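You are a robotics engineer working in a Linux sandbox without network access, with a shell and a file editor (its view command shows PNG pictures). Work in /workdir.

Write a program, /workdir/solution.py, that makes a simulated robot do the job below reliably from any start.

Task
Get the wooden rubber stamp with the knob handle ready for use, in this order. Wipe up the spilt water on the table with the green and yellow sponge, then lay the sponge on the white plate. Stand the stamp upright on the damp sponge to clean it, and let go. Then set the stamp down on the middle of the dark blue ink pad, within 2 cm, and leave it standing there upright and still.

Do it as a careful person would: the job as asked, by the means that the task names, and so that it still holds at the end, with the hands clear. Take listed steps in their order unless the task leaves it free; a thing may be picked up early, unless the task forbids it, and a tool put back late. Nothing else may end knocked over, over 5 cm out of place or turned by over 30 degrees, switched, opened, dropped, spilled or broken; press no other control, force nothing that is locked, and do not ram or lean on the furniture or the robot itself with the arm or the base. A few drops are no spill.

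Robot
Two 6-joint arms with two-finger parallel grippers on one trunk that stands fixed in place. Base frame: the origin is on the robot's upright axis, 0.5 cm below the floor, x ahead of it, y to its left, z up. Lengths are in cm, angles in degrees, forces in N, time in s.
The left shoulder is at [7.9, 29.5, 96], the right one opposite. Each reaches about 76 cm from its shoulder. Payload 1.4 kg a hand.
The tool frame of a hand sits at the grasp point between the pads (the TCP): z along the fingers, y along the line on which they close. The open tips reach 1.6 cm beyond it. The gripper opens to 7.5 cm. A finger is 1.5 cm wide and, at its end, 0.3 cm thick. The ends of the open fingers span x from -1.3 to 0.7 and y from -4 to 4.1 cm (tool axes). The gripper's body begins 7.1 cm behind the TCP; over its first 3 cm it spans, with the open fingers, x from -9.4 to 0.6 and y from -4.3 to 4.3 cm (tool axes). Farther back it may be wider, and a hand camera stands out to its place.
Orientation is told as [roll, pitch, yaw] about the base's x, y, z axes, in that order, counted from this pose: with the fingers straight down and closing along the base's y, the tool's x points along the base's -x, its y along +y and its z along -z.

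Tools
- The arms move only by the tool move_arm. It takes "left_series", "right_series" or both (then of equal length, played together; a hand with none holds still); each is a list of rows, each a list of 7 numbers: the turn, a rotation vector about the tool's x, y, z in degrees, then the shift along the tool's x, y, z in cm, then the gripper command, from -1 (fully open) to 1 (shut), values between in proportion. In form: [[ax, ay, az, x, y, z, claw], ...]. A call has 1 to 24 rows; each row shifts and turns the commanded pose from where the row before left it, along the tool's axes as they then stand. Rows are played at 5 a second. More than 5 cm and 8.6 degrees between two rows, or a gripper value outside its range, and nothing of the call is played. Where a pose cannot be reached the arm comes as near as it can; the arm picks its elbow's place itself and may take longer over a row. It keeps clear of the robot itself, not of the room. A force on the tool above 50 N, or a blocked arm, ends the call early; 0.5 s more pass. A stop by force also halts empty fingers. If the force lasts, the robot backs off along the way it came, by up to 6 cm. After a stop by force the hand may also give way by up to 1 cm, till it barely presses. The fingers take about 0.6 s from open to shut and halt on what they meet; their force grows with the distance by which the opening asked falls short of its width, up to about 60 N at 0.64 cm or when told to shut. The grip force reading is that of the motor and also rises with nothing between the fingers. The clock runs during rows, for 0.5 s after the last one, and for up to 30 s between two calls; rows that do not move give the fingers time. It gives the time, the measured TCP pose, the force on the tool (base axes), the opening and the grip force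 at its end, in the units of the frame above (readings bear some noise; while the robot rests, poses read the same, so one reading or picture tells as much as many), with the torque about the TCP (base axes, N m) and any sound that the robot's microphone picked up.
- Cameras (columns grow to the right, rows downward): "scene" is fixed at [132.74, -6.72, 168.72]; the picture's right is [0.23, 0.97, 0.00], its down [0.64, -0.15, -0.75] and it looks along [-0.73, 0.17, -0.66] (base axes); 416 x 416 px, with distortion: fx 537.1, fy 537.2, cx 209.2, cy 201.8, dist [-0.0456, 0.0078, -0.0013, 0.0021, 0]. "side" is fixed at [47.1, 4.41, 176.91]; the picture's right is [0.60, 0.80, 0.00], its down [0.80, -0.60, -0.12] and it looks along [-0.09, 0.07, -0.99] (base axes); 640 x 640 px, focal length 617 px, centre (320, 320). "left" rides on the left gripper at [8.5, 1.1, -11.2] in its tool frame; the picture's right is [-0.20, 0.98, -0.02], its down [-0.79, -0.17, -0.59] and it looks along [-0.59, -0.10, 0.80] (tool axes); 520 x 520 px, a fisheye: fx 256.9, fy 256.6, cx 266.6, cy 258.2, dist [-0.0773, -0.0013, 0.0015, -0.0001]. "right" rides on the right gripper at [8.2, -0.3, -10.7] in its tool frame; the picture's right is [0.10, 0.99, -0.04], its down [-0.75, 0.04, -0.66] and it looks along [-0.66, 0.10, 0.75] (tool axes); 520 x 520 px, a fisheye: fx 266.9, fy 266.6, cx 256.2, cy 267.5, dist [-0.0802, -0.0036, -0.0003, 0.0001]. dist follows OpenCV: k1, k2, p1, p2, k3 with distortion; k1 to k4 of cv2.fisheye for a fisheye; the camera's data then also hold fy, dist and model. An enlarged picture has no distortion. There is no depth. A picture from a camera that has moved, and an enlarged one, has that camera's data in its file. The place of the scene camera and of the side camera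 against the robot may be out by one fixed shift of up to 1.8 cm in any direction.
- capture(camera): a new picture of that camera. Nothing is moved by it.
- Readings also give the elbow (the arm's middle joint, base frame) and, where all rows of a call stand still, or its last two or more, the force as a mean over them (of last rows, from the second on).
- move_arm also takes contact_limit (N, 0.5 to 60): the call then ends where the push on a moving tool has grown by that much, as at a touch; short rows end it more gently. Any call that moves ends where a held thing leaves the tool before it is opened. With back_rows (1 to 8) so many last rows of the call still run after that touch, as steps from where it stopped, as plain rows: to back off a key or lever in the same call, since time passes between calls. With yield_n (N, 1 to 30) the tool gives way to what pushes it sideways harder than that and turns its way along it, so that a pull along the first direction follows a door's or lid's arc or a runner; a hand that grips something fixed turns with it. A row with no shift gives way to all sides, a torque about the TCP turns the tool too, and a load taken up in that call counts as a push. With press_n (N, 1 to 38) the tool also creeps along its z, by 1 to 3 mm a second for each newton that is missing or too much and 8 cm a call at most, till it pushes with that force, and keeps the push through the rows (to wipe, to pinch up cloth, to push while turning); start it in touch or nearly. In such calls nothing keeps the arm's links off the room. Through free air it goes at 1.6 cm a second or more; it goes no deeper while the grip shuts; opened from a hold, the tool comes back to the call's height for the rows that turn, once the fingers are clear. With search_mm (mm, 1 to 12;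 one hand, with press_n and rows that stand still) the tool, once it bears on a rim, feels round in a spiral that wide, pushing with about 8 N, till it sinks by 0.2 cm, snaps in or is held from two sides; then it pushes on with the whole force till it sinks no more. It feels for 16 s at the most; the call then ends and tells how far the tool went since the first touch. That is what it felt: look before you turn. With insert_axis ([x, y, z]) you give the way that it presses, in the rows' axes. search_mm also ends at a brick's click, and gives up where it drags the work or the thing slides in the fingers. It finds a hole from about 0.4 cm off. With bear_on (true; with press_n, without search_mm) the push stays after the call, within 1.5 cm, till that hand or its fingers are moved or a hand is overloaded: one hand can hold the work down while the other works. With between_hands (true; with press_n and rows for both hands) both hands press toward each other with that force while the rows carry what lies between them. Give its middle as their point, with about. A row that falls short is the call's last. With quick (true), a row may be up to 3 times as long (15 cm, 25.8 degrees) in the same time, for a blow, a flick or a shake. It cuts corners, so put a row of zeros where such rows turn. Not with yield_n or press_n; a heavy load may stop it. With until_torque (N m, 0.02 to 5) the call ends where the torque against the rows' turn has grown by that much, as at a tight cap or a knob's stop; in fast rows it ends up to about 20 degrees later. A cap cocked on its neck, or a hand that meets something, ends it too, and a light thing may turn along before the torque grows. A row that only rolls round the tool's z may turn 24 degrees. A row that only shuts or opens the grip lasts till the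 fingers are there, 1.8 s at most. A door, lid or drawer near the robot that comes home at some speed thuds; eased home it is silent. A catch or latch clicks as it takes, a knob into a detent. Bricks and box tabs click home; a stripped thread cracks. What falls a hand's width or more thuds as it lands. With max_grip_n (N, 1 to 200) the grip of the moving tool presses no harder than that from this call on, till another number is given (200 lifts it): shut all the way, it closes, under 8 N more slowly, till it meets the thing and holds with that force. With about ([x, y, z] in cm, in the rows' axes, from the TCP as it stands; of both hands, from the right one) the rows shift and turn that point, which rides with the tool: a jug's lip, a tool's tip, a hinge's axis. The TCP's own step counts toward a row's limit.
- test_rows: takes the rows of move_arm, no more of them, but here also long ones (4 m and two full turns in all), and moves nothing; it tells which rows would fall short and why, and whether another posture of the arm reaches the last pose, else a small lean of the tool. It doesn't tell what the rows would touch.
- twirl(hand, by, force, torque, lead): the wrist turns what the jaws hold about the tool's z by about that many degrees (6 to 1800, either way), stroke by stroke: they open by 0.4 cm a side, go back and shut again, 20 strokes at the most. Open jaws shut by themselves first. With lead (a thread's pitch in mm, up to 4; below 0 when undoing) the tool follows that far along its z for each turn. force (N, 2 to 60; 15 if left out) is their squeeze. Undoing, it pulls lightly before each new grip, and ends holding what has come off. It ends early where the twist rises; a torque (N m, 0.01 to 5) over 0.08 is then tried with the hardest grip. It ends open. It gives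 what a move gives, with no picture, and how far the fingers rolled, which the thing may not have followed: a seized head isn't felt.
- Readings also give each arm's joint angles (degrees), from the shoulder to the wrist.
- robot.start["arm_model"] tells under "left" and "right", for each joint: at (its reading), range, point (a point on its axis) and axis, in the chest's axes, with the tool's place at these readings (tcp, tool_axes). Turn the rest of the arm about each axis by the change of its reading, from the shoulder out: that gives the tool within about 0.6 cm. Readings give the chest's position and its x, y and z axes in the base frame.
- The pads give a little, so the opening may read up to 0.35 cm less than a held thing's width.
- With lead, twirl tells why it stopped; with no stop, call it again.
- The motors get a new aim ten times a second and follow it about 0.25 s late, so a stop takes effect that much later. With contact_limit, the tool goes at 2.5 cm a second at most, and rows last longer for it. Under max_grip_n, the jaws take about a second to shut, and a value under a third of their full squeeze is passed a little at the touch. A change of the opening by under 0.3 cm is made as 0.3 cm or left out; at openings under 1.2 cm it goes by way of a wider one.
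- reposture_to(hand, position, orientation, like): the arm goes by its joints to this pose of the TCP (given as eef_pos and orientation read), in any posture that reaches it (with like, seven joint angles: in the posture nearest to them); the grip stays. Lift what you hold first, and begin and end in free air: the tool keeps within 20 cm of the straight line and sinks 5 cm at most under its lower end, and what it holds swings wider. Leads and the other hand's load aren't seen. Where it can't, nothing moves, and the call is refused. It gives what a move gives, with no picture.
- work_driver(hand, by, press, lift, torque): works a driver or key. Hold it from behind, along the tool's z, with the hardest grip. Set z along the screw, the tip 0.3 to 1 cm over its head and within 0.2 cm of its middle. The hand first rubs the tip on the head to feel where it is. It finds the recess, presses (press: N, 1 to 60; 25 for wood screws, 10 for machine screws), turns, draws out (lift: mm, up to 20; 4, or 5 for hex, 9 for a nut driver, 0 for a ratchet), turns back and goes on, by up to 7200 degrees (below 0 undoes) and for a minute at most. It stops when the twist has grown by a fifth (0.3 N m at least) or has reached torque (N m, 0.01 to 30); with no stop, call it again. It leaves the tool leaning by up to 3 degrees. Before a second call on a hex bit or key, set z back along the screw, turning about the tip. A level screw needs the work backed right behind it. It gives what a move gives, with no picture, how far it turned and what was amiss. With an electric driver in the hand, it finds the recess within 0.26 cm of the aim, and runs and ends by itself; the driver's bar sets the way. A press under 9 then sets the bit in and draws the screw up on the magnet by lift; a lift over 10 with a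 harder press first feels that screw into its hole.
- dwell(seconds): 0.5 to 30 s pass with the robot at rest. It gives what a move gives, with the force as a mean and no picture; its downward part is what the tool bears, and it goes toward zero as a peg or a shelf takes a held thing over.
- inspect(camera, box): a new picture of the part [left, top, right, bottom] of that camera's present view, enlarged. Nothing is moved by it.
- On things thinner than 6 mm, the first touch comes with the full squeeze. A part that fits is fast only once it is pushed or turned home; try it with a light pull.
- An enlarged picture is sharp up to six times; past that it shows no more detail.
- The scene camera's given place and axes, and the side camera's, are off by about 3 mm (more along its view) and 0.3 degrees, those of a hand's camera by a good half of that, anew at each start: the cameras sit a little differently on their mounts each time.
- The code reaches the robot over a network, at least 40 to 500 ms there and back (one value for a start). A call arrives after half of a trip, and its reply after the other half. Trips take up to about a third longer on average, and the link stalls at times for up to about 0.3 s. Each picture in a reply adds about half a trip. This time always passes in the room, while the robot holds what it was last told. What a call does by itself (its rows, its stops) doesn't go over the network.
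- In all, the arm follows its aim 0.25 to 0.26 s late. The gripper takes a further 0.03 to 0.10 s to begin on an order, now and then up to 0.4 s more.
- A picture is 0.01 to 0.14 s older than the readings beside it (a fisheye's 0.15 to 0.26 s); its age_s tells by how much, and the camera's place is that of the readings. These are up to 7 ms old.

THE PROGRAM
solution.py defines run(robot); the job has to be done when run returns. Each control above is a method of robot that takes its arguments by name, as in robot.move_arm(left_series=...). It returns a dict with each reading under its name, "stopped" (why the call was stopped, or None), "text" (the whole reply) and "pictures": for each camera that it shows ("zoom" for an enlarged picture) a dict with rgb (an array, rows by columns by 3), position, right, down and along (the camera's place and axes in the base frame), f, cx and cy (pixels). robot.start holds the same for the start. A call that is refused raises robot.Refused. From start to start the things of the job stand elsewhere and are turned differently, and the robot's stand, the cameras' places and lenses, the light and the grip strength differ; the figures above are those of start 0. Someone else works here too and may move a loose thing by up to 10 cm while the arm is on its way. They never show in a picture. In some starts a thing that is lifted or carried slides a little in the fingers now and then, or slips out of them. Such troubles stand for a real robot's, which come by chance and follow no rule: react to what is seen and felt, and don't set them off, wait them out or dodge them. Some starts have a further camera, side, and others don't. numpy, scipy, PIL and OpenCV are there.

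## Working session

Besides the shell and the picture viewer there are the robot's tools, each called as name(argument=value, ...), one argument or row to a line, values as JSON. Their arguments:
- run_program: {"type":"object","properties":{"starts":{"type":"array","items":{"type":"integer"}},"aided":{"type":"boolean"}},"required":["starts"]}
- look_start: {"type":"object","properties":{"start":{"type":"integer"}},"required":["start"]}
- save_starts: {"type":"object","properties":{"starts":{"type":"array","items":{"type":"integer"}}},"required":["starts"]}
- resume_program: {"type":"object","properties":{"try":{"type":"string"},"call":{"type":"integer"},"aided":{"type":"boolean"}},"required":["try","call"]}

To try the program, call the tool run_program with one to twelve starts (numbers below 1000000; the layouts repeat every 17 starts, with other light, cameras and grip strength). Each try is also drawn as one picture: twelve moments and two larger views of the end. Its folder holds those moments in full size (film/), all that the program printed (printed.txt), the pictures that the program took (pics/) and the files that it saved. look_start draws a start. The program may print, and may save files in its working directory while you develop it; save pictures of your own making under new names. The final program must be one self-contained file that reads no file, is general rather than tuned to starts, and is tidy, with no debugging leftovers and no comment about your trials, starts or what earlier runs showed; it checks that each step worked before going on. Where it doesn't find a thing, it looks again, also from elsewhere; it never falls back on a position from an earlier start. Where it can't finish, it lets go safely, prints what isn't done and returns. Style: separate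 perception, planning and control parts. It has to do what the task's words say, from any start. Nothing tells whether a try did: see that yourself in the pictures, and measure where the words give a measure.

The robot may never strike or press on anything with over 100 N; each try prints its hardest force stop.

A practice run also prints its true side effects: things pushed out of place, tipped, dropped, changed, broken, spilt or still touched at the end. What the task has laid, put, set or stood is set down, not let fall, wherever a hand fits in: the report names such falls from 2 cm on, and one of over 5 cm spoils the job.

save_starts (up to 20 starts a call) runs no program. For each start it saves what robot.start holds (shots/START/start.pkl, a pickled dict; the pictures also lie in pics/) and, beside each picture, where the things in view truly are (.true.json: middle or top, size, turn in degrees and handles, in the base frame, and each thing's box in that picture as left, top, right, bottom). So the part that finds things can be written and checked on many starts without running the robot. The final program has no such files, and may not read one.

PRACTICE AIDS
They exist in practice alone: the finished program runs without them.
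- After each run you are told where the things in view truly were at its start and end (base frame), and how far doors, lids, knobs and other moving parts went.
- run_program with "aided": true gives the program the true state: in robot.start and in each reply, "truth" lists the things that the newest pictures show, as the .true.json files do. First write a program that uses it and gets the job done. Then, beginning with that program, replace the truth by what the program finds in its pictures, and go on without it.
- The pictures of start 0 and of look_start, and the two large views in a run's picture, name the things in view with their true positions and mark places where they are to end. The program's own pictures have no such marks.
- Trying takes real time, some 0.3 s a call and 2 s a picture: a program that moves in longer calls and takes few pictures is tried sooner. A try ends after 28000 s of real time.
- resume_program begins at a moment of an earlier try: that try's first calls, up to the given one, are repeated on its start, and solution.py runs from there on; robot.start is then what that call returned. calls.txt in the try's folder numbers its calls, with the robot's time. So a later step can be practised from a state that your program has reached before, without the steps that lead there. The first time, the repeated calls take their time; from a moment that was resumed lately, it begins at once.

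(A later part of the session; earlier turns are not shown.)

View /workdir/pics/sceneA.png

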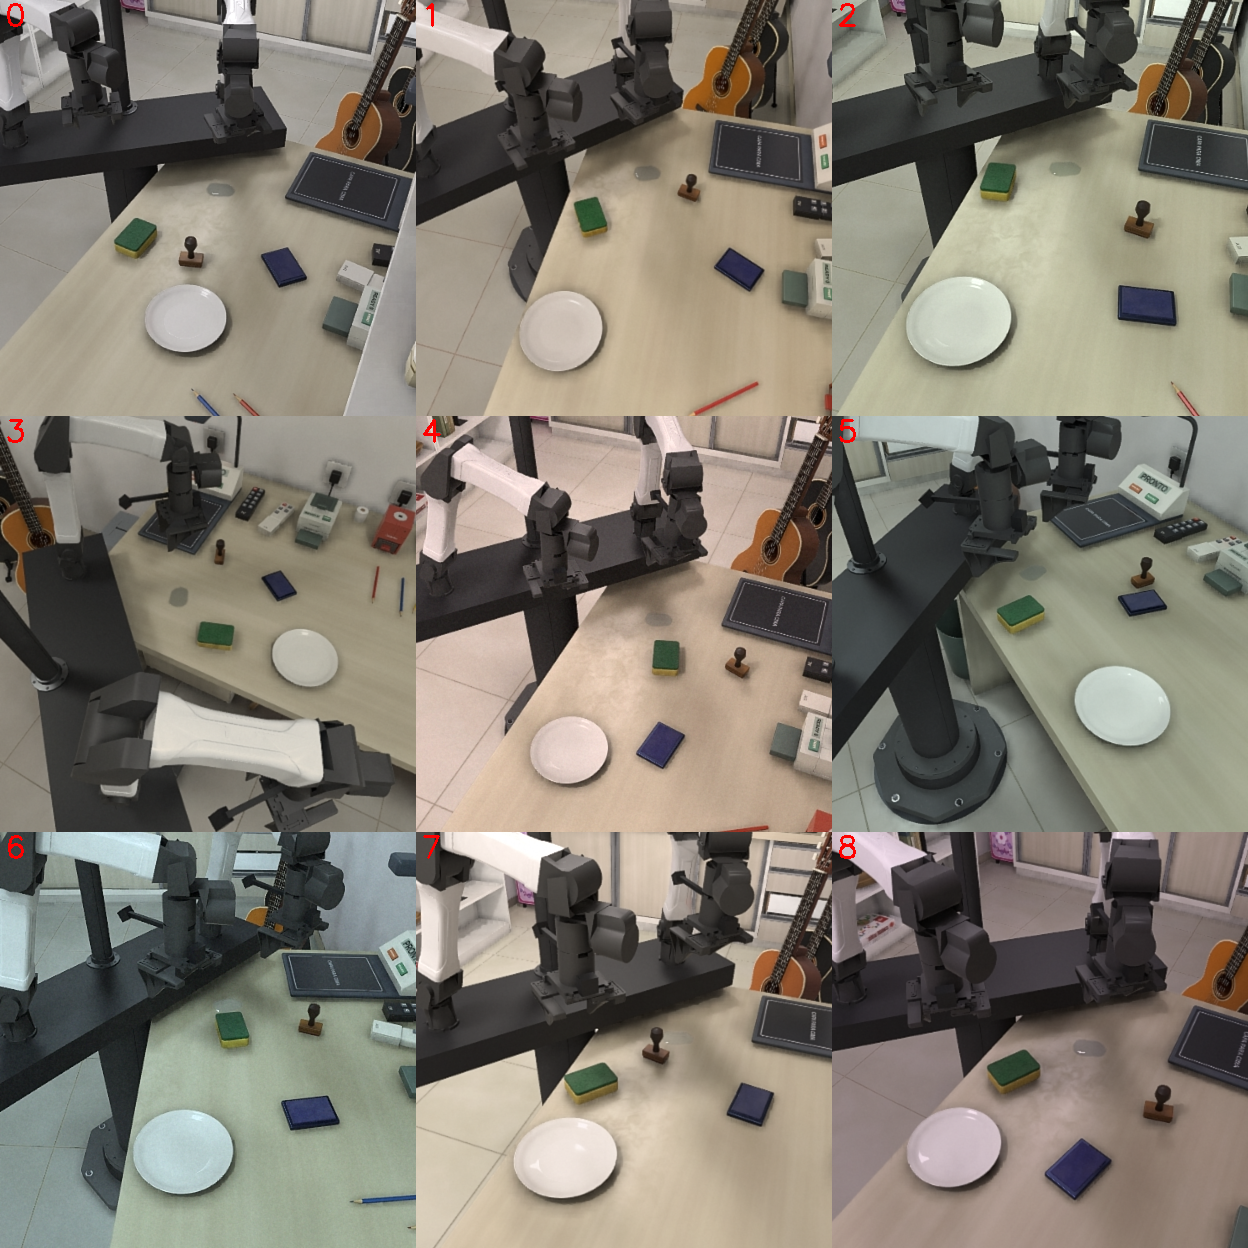

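View /workdir/pics/sceneB.png

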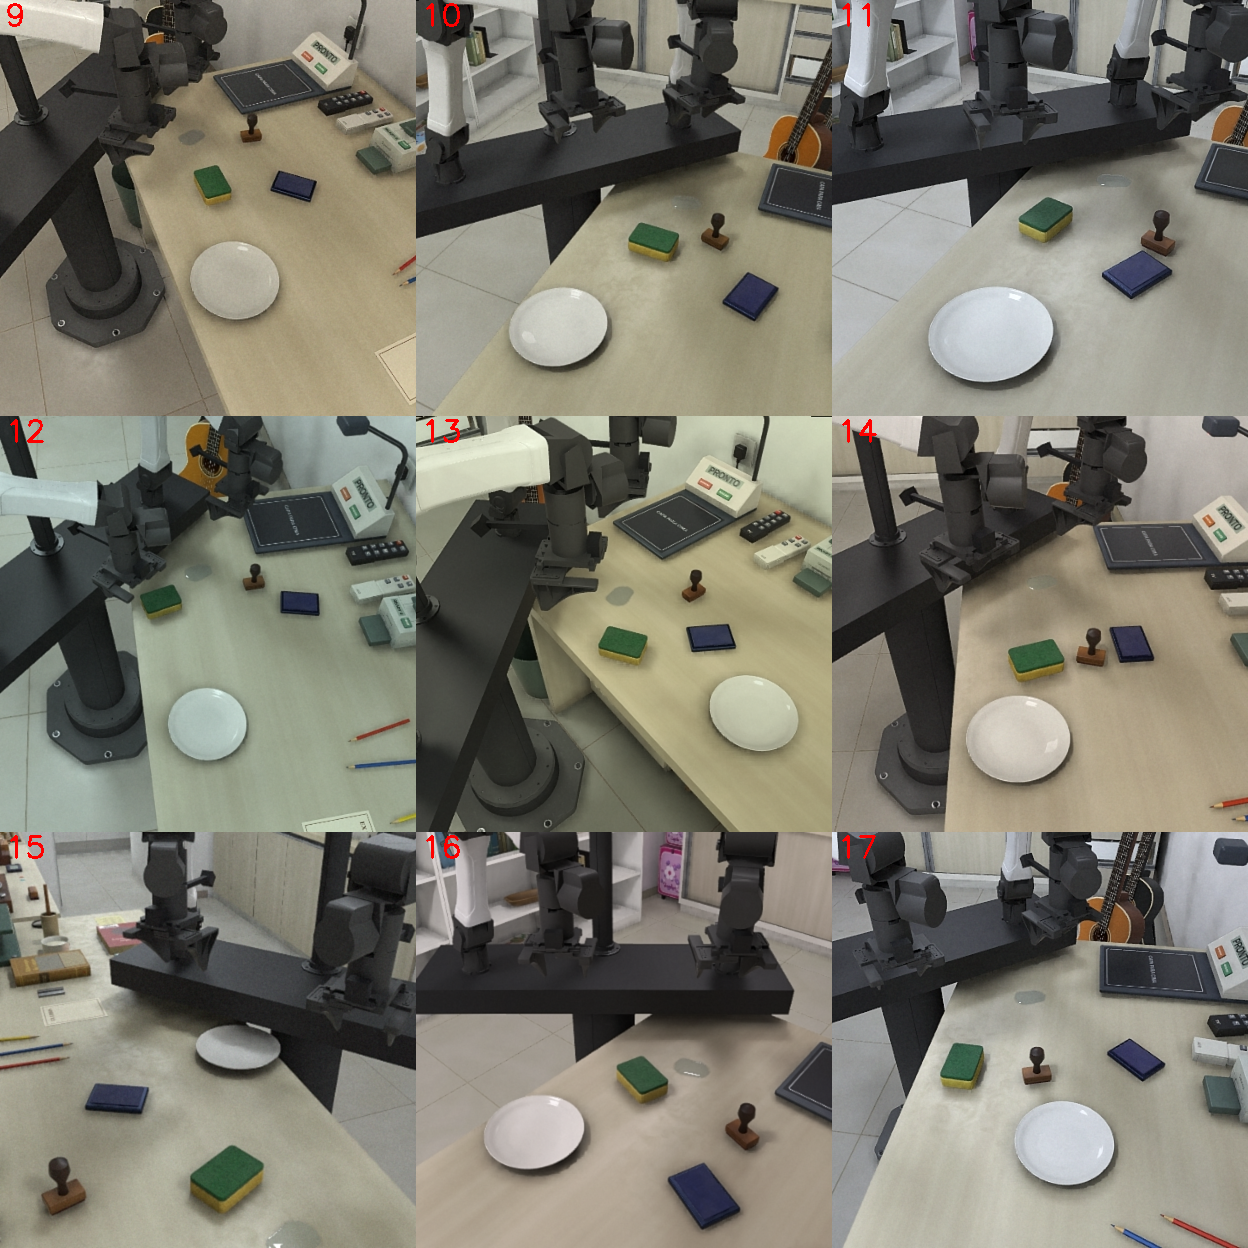

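View /workdir/pics/sideA.png

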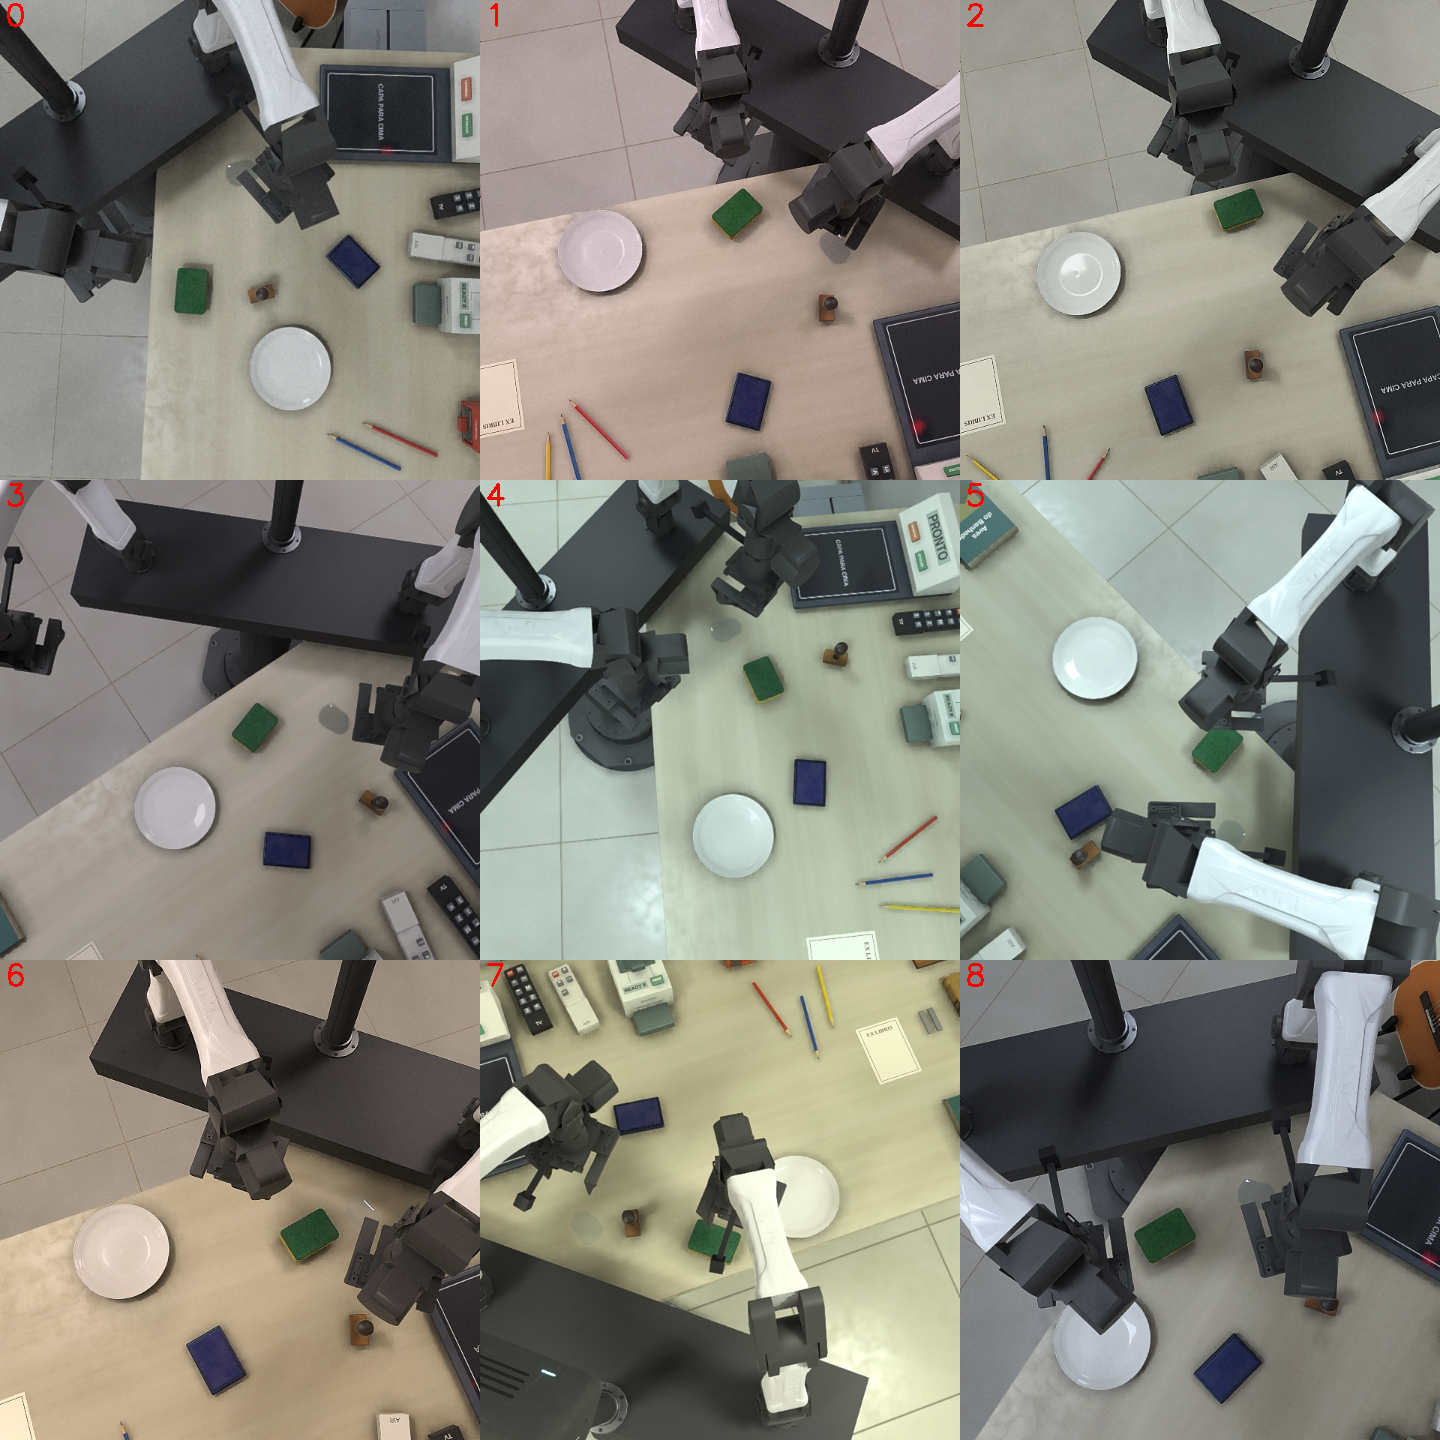

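View /workdir/pics/sideB.png

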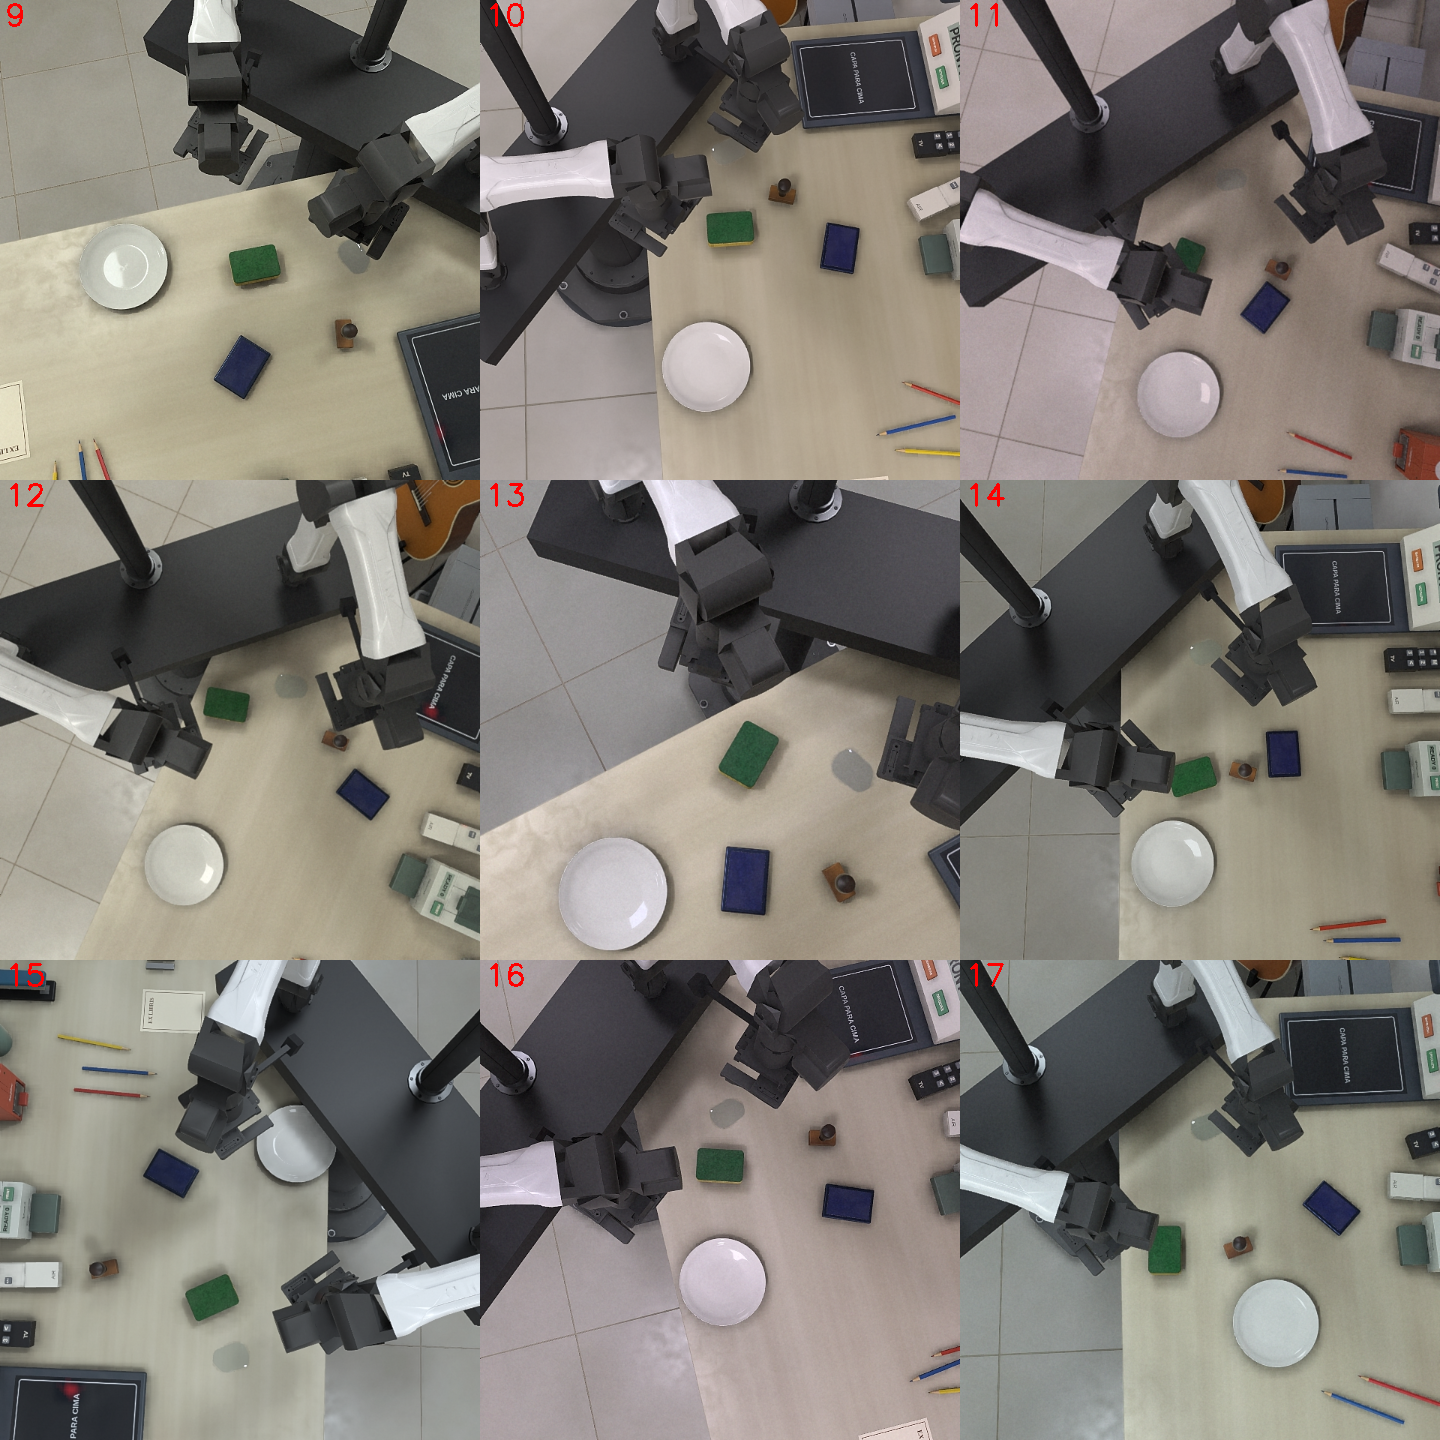

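```bash
mkdir -p /workdir/dev; cd /workdir; cat > solution.py <<'EOF'
import numpy as np, pickle, time
def run(robot):
    s=robot.start
    print(s.keys()); print(s.get('truth'))
    log=[s]
    r=robot.capture(camera='scene'); print(r.keys(), r['text']); print(r['truth'])
    tr=r['truth']
    things = tr['things'] if isinstance(tr,dict) and 'things' in tr else tr
    for cam,boxes in (('scene',[[108,210,168,270],[165,225,220,280],[135,268,237,370],[255,238,315,298],[190,160,250,220],[180,20,310,150]]),('side',[[215,345,300,430],[310,350,390,430],[425,300,525,400]])):
        for b in boxes:
            t=time.time()
            r=robot.inspect(camera=cam,box=b); log.append(r)
            p=r['pictures']['zoom']; print(time.time()-t,r['text'],{k:(v.shape if k=='rgb' else v) for k,v in p.items()})
    r=robot.inspect(camera='left',box=[180,60,320,200]); log.append(r)
    p=r['pictures']['zoom']; print(r['text'],{k:(v.shape if k=='rgb' else v) for k,v in p.items()})
    t=time.time()
    r=robot.move_arm(left_series=[[0,0,0,0,0,2,-1]]*3); log.append(r)
    print(time.time()-t,r['text'],r['pictures'].keys())
    r=robot.move_arm(left_series=[[0,0,0,0,0,0,-1]]*3); log.append(r)
    print(r['text'])
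    r=robot.move_arm(left_series=[[0,0,0,0,0,-2,1]]*3); log.append(r)
    print(r['text'])
    r=robot.test_rows(left_series=[[0,0,0,-40,0,0,1]]); print(r)
    r=robot.dwell(seconds=0.5); print(r['text'])
    r=robot.capture(camera='left'); log.append(r)
    pickle.dump(log,open('log.pkl','wb'))
EOF
```

```text
(no output)
```

run_program(
  starts=[0],
  aided=true,
)

```text
start 0: the program ran to its end; ended at 6 s after 17 calls; force stops 0; side effects: sponge was laid on the spill, not wiped over it; picture: runs/002_start0/film.png
truly, at the start (base frame, cm): sponge middle [41.7, -2.6, 78.1]; side plate middle [66.9, 4.4, 77.4], turned 18.0 degrees; rubber stamp middle [51.0, 8.8, 80.4], turned 69.0 degrees; ink pad middle [57.5, 28.9, 77.2], turned -173.0 degrees
truly, at the end (base frame, cm): sponge middle [41.7, -2.6, 78.1]; side plate middle [66.9, 4.4, 77.4], turned 18.0 degrees; rubber stamp middle [51.0, 8.8, 80.4], turned 69.0 degrees; ink pad middle [57.5, 28.9, 77.2], turned -173.0 degrees
truly, parts that move: television remote three button slides from 0 (shut) to 2 (open) mm: -0 at the start, -0 to -0 on the way, -0 at the end; television remote back button slides from 0 (shut) to 2 (open) mm: -0 at the start, -0 to -0 on the way, -0 at the end
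: [0.02, -0.01, 96.0]
chest axes: [[1.0, 0.0, 0.0], [0.0, 1.0, 0.0], [0.0, 0.0, 1.0]]
clock: 5.0
left_eef_pos: [32.92, 21.96, 97.83]
left_orientation: [0.2, 0.0, -0.1]
left_force: [-1.3, -0.5, -3.5]
left_torque: [0.0, -0.07, -0.05]
left_opening: 0.0
left_finger_force: 43.3
left_joint angles: [14.5, 11.3, 0.0, 92.6, 76.2, 90.2, 14.4]
left_elbow: [12.89, 28.21, 121.91]
right_eef_pos: [26.4, -8.02, 101.83]
right_orientation: [0.5, -1.1, 0.2]
right_force: [-0.5, -0.4, 0.1]
right_torque: [0.04, 0.02, 0.0]
right_opening: 7.49
right_finger_force: 0.1
right_joint angles: [41.8, 12.7, 0.0, 81.5, 84.7, 90.3, 41.6]
right_elbow: [11.79, -24.79, 121.81]
left joints allow a turn about the tool's z of: [140.0, -100.0]
chest position: [0.02, -0.01, 96.0]
chest axes: [[1.0, 0.0, 0.0], [0.0, 1.0, 0.0], [0.0, 0.0, 1.0]]
{'stopped': None, 'text': 'left hand would fall short: row 1 (row 1: joint 4 at its end (1 is at the shoulder); short by 29.1 cm and 0.0 degrees; no clear posture reaches the last pose from here)', 'left hand would fall short': 'row 1 (row 1: joint 4 at its end (1 is at the shoulder); short by 29.1 cm and 0.0 degrees; no clear posture reaches the last pose from here)', 'truth': [{'name': 'sponge', 'centre': [41.7, -2.6, 78.1], 'corners': [[36.4, -1.9, 79.4], [43.2, -7.8, 76.8], [47.1, -3.3, 79.4], [40.4, 2.6, 78.2]], 'top_z': 79.7}, {'name': 'side plate', 'centre': [66.9, 4.4, 77.4], 'size': [16.9, 16.7, 1.9], 'yaw': 18.0, 'tilt': 0, 'foot_top_z': [76.5, 78.4]}, {'name': 'rubber stamp', 'centre': [51.0, 8.8, 80.4], 'size': [5.4, 3.0, 7.9], 'yaw': 69.0, 'tilt': 0, 'foot_top_z': [76.5, 84.4]}, {'name': 'ink pad', 'centre': [57.5, 28.9, 77.2], 'size': [10.0, 7.0, 1.4], 'yaw': -173.0, 'tilt': 0, 'foot_top_z': [76.5, 77.9]}], 'pictures': {}}
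clock: 6.2
left_eef_pos: [32.94, 21.98, 97.82]
left_orientation: [0.2, 0.0, -0.1]
left_force: [0.2, 0.3, -1.5]
left_mean force: [0.32, 0.14, -1.97]
left_torque: [0.01, -0.02, 0.02]
left_opening: 0.0
left_finger_force: 42.9
left_joint angles: [14.5, 11.3, 0.0, 92.6, 76.2, 90.2, 14.4]
left_elbow: [12.89, 28.21, 121.91]
right_eef_pos: [26.4, -8.02, 101.83]
right_orientation: [0.5, -1.1, 0.2]
right_force: [-0.6, -0.4, -0.2]
right_mean force: [0.35, 0.22, -0.2]
right_torque: [0.0, 0.02, 0.01]
right_opening: 7.49
right_finger_force: 0.1
right_joint angles: [41.8, 12.7, 0.0, 81.5, 84.7, 90.3, 41.6]
right_elbow: [11.79, -24.79, 121.81]
chest position: [0.02, -0.01, 96.0]
chest axes: [[1.0, 0.0, 0.0], [0.0, 1.0, 0.0], [0.0, 0.0, 1.0]]
```

```bash
cd /workdir; ls runs/002_start0 runs/002_start0/pics runs/002_start0/film; cat runs/002_start0/calls.txt; grep -v "^right_\|^chest" runs/002_start0/printed.txt | cut -c1-420 | head -70
```

```text
runs/002_start0:
calls.txt
film
film.png
log.pkl
pics
printed.txt
solution.py

runs/002_start0/film:
00_0s.png
01_0s.png
02_0s.png
03_0s.png
04_0s.png
05_0s.png
06_5s.png
07_5s.png
08_5s.png
09_5s.png
10_6s.png
11_6s.png

runs/002_start0/pics:
000_left.json
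000_left.png
000_right.json
000_right.png
000_scene.json
000_scene.png
000_side.json
000_side.png
001_scene.json
001_scene.png
002_zoom.json
002_zoom.png
003_zoom.json
003_zoom.png
004_zoom.json
004_zoom.png
005_zoom.json
005_zoom.png
006_zoom.json
006_zoom.png
007_zoom.json
007_zoom.png
008_zoom.json
008_zoom.png
009_zoom.json
009_zoom.png
010_zoom.json
010_zoom.png
011_zoom.json
011_zoom.png
018_left.json
018_left.png
1 0.1 s capture
2 0.2 s inspect
3 0.3 s inspect
4 0.5 s inspect
5 0.6 s inspect
6 0.7 s inspect
7 0.8 s inspect
8 1.0 s inspect
9 1.1 s inspect
10 1.2 s inspect
11 1.4 s inspect
12 2.6 s move_arm
13 3.8 s move_arm
14 5.0 s move_arm
15 5.1 s test_rows
16 6.2 s dwell
17 6.3 s capture
dict_keys(['stopped', 'text', 'clock', 'left_eef_pos', 'left_orientation', 'left_force', 'left_torque', 'left_opening', 'left_finger_force', 'left_joint angles', 'left_elbow', 'right_eef_pos', 'right_orientation', 'right_force', 'right_torque', 'right_opening', 'right_finger_force', 'right_joint angles', 'right_elbow', 'chest position', 'chest axes', 'truth', 'pictures', 'arm_model'])
[{'name': 'sponge', 'centre': [41.7, -2.6, 78.1], 'corners': [[36.4, -1.9, 79.4], [43.2, -7.8, 76.8], [47.1, -3.3, 79.4], [40.4, 2.6, 78.2]], 'top_z': 79.7}, {'name': 'side plate', 'centre': [66.9, 4.4, 77.4], 'size': [16.9, 16.7, 1.9], 'yaw': 18.0, 'tilt': 0, 'foot_top_z': [76.5, 78.4]}, {'name': 'rubber stamp', 'centre': [51.0, 8.8, 80.4], 'size': [5.4, 3.0, 7.9], 'yaw': 69.0, 'tilt': 0, 'foot_top_z': [76.5, 84.4]}
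dict_keys(['stopped', 'text', 'taken', 'truth', 'pictures']) taken
[{'name': 'sponge', 'centre': [41.7, -2.6, 78.1], 'corners': [[36.4, -1.9, 79.4], [43.2, -7.8, 76.8], [47.1, -3.3, 79.4], [40.4, 2.6, 78.2]], 'top_z': 79.7}, {'name': 'side plate', 'centre': [66.9, 4.4, 77.4], 'size': [16.9, 16.7, 1.9], 'yaw': 18.0, 'tilt': 0, 'foot_top_z': [76.5, 78.4]}, {'name': 'rubber stamp', 'centre': [51.0, 8.8, 80.4], 'size': [5.4, 3.0, 7.9], 'yaw': 69.0, 'tilt': 0, 'foot_top_z': [76.5, 84.4]}
0.4479668140411377 6.89 times; it has an f, cx and cy of its own {'position': array([132.74,  -6.72, 168.72]), 'right': array([0.2267, 0.974 , 0.    ]), 'down': array([ 0.6444, -0.15  , -0.7498]), 'along': array([-0.7303,  0.17  , -0.6617]), 'f': 3700.6, 'cx': 700.2, 'cy': -56.1, 'age_s': 0.019, 'rgb': (416, 416, 3)}
0.41435980796813965 7.54 times; it has an f, cx and cy of its own {'position': array([132.74,  -6.72, 168.72]), 'right': array([0.2267, 0.974 , 0.    ]), 'down': array([ 0.6444, -0.15  , -0.7498]), 'along': array([-0.7303,  0.17  , -0.6617]), 'f': 4050.8, 'cx': 334.3, 'cy': -175.4, 'age_s': 0.039, 'rgb': (416, 416, 3)}
0.425889253616333 4.04 times; it has an f, cx and cy of its own {'position': array([132.74,  -6.72, 168.72]), 'right': array([0.2267, 0.974 , 0.    ]), 'down': array([ 0.6444, -0.15  , -0.7498]), 'along': array([-0.7303,  0.17  , -0.6617]), 'f': 2167.7, 'cx': 302.9, 'cy': -267.5, 'age_s': 0.026, 'rgb': (416, 416, 3)}
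0.3867781162261963 6.90 times; it has an f, cx and cy of its own {'position': array([132.74,  -6.72, 168.72]), 'right': array([0.2267, 0.974 , 0.    ]), 'down': array([ 0.6444, -0.15  , -0.7498]), 'along': array([-0.7303,  0.17  , -0.6617]), 'f': 3705.7, 'cx': -315.9, 'cy': -249.9, 'age_s': 0.046, 'rgb': (416, 416, 3)}
0.41388773918151855 6.94 times; it has an f, cx and cy of its own {'position': array([132.74,  -6.72, 168.72]), 'right': array([0.2267, 0.974 , 0.    ]), 'down': array([ 0.6444, -0.15  , -0.7498]), 'along': array([-0.7303,  0.17  , -0.6617]), 'f': 3726.5, 'cx': 133.1, 'cy': 289.7, 'age_s': 0.052, 'rgb': (416, 416, 3)}
0.46402740478515625 3.18 times; it has an f, cx and cy of its own {'position': array([132.74,  -6.72, 168.72]), 'right': array([0.2267, 0.974 , 0.    ]), 'down': array([ 0.6444, -0.15  , -0.7498]), 'along': array([-0.7303,  0.17  , -0.6617]), 'f': 1708.5, 'cx': 93.9, 'cy': 580.6, 'age_s': 0.039, 'rgb': (416, 416, 3)}
0.603917121887207 7.53 times; it has an f, cx and cy of its own {'position': array([ 47.1 ,   4.41, 176.91]), 'right': array([0.5995, 0.8003, 0.    ]), 'down': array([ 0.795 , -0.5955, -0.1153]), 'along': array([-0.0922,  0.0691, -0.9933]), 'f': 4647.3, 'cx': 790.6, 'cy': -188.2, 'age_s': 0.039, 'rgb': (640, 640, 3)}
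0.6111533641815186 8.00 times; it has an f, cx and cy of its own {'position': array([ 47.1 ,   4.41, 176.91]), 'right': array([0.5995, 0.8003, 0.    ]), 'down': array([ 0.795 , -0.5955, -0.1153]), 'along': array([-0.0922,  0.0691, -0.9933]), 'f': 4937.8, 'cx': 80.0, 'cy': -240.0, 'age_s': 0.045, 'rgb': (640, 640, 3)}
0.6299037933349609 6.40 times; it has an f, cx and cy of its own {'position': array([ 47.1 ,   4.41, 176.91]), 'right': array([0.5995, 0.8003, 0.    ]), 'down': array([ 0.795 , -0.5955, -0.1153]), 'along': array([-0.0922,  0.0691, -0.9933]), 'f': 3950.2, 'cx': -672.0, 'cy': 128.0, 'age_s': 0.042, 'rgb': (640, 640, 3)}
2.20 times; it has an f, cx and cy of its own {'position': array([ 24.37,  23.03, 109.57]), 'right': array([0.1983, 0.9798, 0.0275]), 'down': array([ 0.7777, -0.1744,  0.6041]), 'along': array([ 0.5967, -0.0985, -0.7965]), 'f': 565.0, 'cx': 318.8, 'cy': 651.1, 'age_s': 0.253, 'rgb': (520, 520, 3)}
1.3304624557495117 clock: 2.6
left_eef_pos: [33.18, 21.89, 92.77]
left_orientation: [-0.2, -1.3, -0.1]
left_force: [1.2, -0.1, 2.3]
left_torque: [0.04, 0.05, 0.05]
left_opening: 7.49
left_finger_force: 0.0
left_joint angles: [14.5, 11.6, 0.0, 103.5, 63.6, 90.2, 14.4]
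left_elbow: [13.09, 28.22, 121.9]
left joints allow a turn about the tool's z of: [140.0, -100.0]
clock: 3.8
left_eef_pos: [33.17, 21.87, 92.78]
left_orientation: [-0.2, -1.3, -0.1]
left_force: [-0.1, 0.5, 1.5]
left_mean force: [-0.19, -0.01, 1.61]
left_torque: [0.03, 0.03, -0.01]
left_opening: 7.49
left_finger_force: 0.1
left_joint angles: [14.5, 11.6, 0.0, 103.5, 63.6, 90.2, 14.4]
left_elbow: [13.09, 28.22, 121.9]
left joints allow a turn about the tool's z of: [140.0, -100.0]
clock: 5.0
left_eef_pos: [32.92, 21.96, 97.83]
left_orientation: [0.2, 0.0, -0.1]
left_force: [-1.3, -0.5, -3.5]
left_torque: [0.0, -0.07, -0.05]
left_opening: 0.0
left_finger_force: 43.3
left_joint angles: [14.5, 11.3, 0.0, 92.6, 76.2, 90.2, 14.4]
left_elbow: [12.89, 28.21, 121.91]
left joints allow a turn about the tool's z of: [140.0, -100.0]
{'stopped': None, 'text': 'left hand would fall short: row 1 (row 1: joint 4 at its end (1 is at the shoulder); short by 29.1 cm and 0.0 degrees; no clear posture reaches the last pose from here)', 'left hand would fall short': 'row 1 (row 1: joint 4 at its end (1 is at the shoulder); short by 29.1 cm and 0.0 degrees; no clear posture reaches the last pose from here)', 'truth': [{'name': 'sponge', 'centre': [41.7, -2
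clock: 6.2
left_eef_pos: [32.94, 21.98, 97.82]
left_orientation: [0.2, 0.0, -0.1]
left_force: [0.2, 0.3, -1.5]
left_mean force: [0.32, 0.14, -1.97]
left_torque: [0.01, -0.02, 0.02]
left_opening: 0.0
left_finger_force: 42.9
left_joint angles: [14.5, 11.3, 0.0, 92.6, 76.2, 90.2, 14.4]
left_elbow: [12.89, 28.21, 121.91]
```

```bash
cd /workdir; cat > dev/mont.py <<'EOF'
import sys,cv2,numpy as np
def mont(ims,out,cols=4,size=360,labels=None):
    t=[]
    for i,im in enumerate(ims):
        s=size/max(im.shape[:2]); im=cv2.resize(im,None,fx=s,fy=s,interpolation=cv2.INTER_AREA if s<1 else cv2.INTER_CUBIC)
        c=np.zeros((size,size,3),np.uint8); c[:im.shape[0],:im.shape[1]]=im[:size,:size]
        if labels: cv2.putText(c,str(labels[i]),(3,14),0,0.45,(0,0,255),1)
        t.append(c)
    while len(t)%cols: t.append(np.zeros_like(t[0]))
    cv2.imwrite(out,np.vstack([np.hstack(t[i:i+cols]) for i in range(0,len(t),cols)]))
if __name__=='__main__':
    fs=sys.argv[4:]
    mont([cv2.imread(f) for f in fs],sys.argv[1],int(sys.argv[2]),int(sys.argv[3]),[f.replace('runs/','').replace('shots/','').replace('pics/','').replace('.png','') for f in fs])
EOF
python3 dev/mont.py pics/m.png 4 350 runs/002_start0/pics/0*zoom.png runs/002_start0/pics/018_left.png runs/002_start0/pics/000_left.png
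```

```text
(no output)
```

View /workdir/pics/m.png

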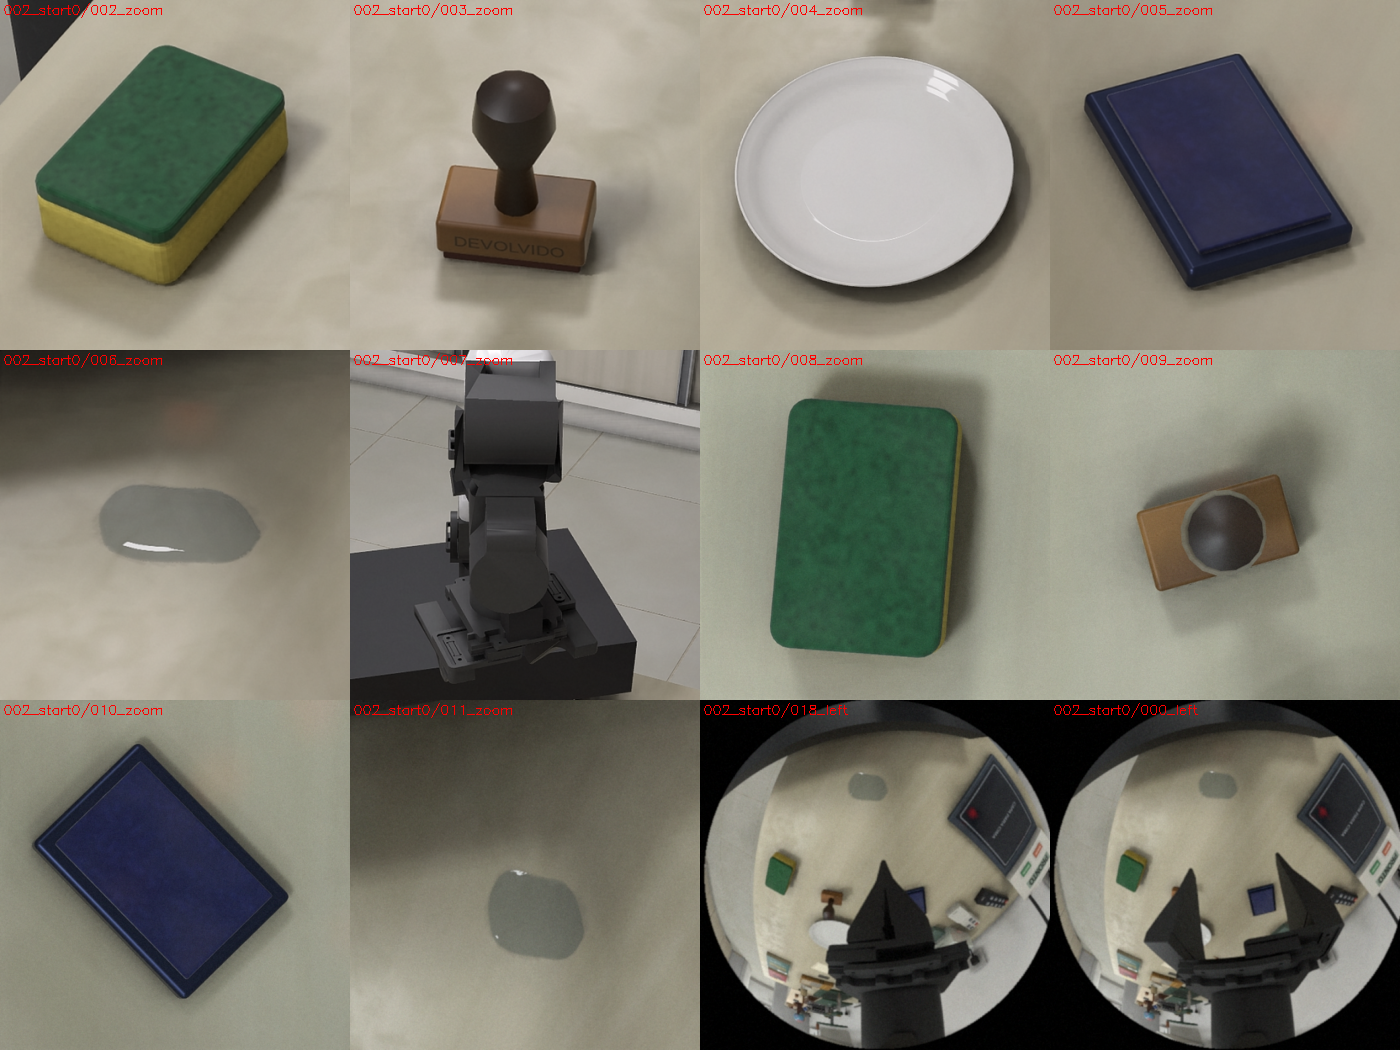

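save_starts(
  starts=[20,21,22,23,24,25,26,27,28,29,30,31,32,33,34,35,36,37,38,39],
)

```text
shots/20: start.pkl, pics/000_scene.true.json, pics/000_right.true.json, pics/000_left.true.json, pics/000_side.true.json
shots/21: start.pkl, pics/000_scene.true.json, pics/000_right.true.json, pics/000_left.true.json, pics/000_side.true.json
shots/22: start.pkl, pics/000_scene.true.json, pics/000_right.true.json, pics/000_left.true.json, pics/000_side.true.json
shots/23: start.pkl, pics/000_scene.true.json, pics/000_right.true.json, pics/000_left.true.json, pics/000_side.true.json
shots/24: start.pkl, pics/000_scene.true.json, pics/000_right.true.json, pics/000_left.true.json, pics/000_side.true.json
shots/25: start.pkl, pics/000_scene.true.json, pics/000_right.true.json, pics/000_left.true.json, pics/000_side.true.json
shots/26: start.pkl, pics/000_scene.true.json, pics/000_right.true.json, pics/000_left.true.json, pics/000_side.true.json
shots/27: start.pkl, pics/000_scene.true.json, pics/000_right.true.json, pics/000_left.true.json, pics/000_side.true.json
shots/28: start.pkl, pics/000_scene.true.json, pics/000_right.true.json, pics/000_left.true.json, pics/000_side.true.json
shots/29: start.pkl, pics/000_scene.true.json, pics/000_right.true.json, pics/000_left.true.json, pics/000_side.true.json
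shots/30: start.pkl, pics/000_scene.true.json, pics/000_right.true.json, pics/000_left.true.json, pics/000_side.true.json
shots/31: start.pkl, pics/000_scene.true.json, pics/000_right.true.json, pics/000_left.true.json, pics/000_side.true.json
shots/32: start.pkl, pics/000_scene.true.json, pics/000_right.true.json, pics/000_left.true.json, pics/000_side.true.json
shots/33: start.pkl, pics/000_scene.true.json, pics/000_right.true.json, pics/000_left.true.json, pics/000_side.true.json
shots/34: start.pkl, pics/000_scene.true.json, pics/000_right.true.json, pics/000_left.true.json, pics/000_side.true.json
shots/35: start.pkl, pics/000_scene.true.json, pics/000_right.true.json, pics/000_left.true.json, pics/000_side.true.json
shots/36: start.pkl, pics/000_scene.true.json, pics/000_right.true.json, pics/000_left.true.json, pics/000_side.true.json
shots/37: start.pkl, pics/000_scene.true.json, pics/000_right.true.json, pics/000_left.true.json, pics/000_side.true.json
shots/38: start.pkl, pics/000_scene.true.json, pics/000_right.true.json, pics/000_left.true.json, pics/000_side.true.json
shots/39: start.pkl, pics/000_scene.true.json, pics/000_right.true.json, pics/000_left.true.json, pics/000_side.true.json
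```

save_starts(
  starts=[40,41,42,43,44,45,46,47,48,49,50,66,83,500001,500002,500003,900004,900005,900006,900007],
)

```text
shots/40: start.pkl, pics/000_scene.true.json, pics/000_right.true.json, pics/000_left.true.json, pics/000_side.true.json
shots/41: start.pkl, pics/000_scene.true.json, pics/000_right.true.json, pics/000_left.true.json, pics/000_side.true.json
shots/42: start.pkl, pics/000_scene.true.json, pics/000_right.true.json, pics/000_left.true.json, pics/000_side.true.json
shots/43: start.pkl, pics/000_scene.true.json, pics/000_right.true.json, pics/000_left.true.json, pics/000_side.true.json
shots/44: start.pkl, pics/000_scene.true.json, pics/000_right.true.json, pics/000_left.true.json, pics/000_side.true.json
shots/45: start.pkl, pics/000_scene.true.json, pics/000_right.true.json, pics/000_left.true.json, pics/000_side.true.json
shots/46: start.pkl, pics/000_scene.true.json, pics/000_right.true.json, pics/000_left.true.json, pics/000_side.true.json
shots/47: start.pkl, pics/000_scene.true.json, pics/000_right.true.json, pics/000_left.true.json, pics/000_side.true.json
shots/48: start.pkl, pics/000_scene.true.json, pics/000_right.true.json, pics/000_left.true.json, pics/000_side.true.json
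shots/49: start.pkl, pics/000_scene.true.json, pics/000_right.true.json, pics/000_left.true.json, pics/000_side.true.json
shots/50: start.pkl, pics/000_scene.true.json, pics/000_right.true.json, pics/000_left.true.json, pics/000_side.true.json
shots/66: start.pkl, pics/000_scene.true.json, pics/000_right.true.json, pics/000_left.true.json, pics/000_side.true.json
shots/83: start.pkl, pics/000_scene.true.json, pics/000_right.true.json, pics/000_left.true.json, pics/000_side.true.json
shots/500001: start.pkl, pics/000_scene.true.json, pics/000_right.true.json, pics/000_left.true.json, pics/000_side.true.json
shots/500002: start.pkl, pics/000_scene.true.json, pics/000_right.true.json, pics/000_left.true.json, pics/000_side.true.json
shots/500003: start.pkl, pics/000_scene.true.json, pics/000_right.true.json, pics/000_left.true.json, pics/000_side.true.json
shots/900004: start.pkl, pics/000_scene.true.json, pics/000_right.true.json, pics/000_left.true.json, pics/000_side.true.json
shots/900005: start.pkl, pics/000_scene.true.json, pics/000_right.true.json, pics/000_left.true.json, pics/000_side.true.json
shots/900006: start.pkl, pics/000_scene.true.json, pics/000_right.true.json, pics/000_left.true.json, pics/000_side.true.json
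shots/900007: start.pkl, pics/000_scene.true.json, pics/000_right.true.json, pics/000_left.true.json, pics/000_side.true.json
```

```bash
cd /workdir; python3 dev/mont.py pics/m.png 4 380 shots/{1,6,7,10,11,14,15,16}/pics/000_left.png shots/{3,7,15,12}/pics/000_right.png
```

```text
(no output)
```

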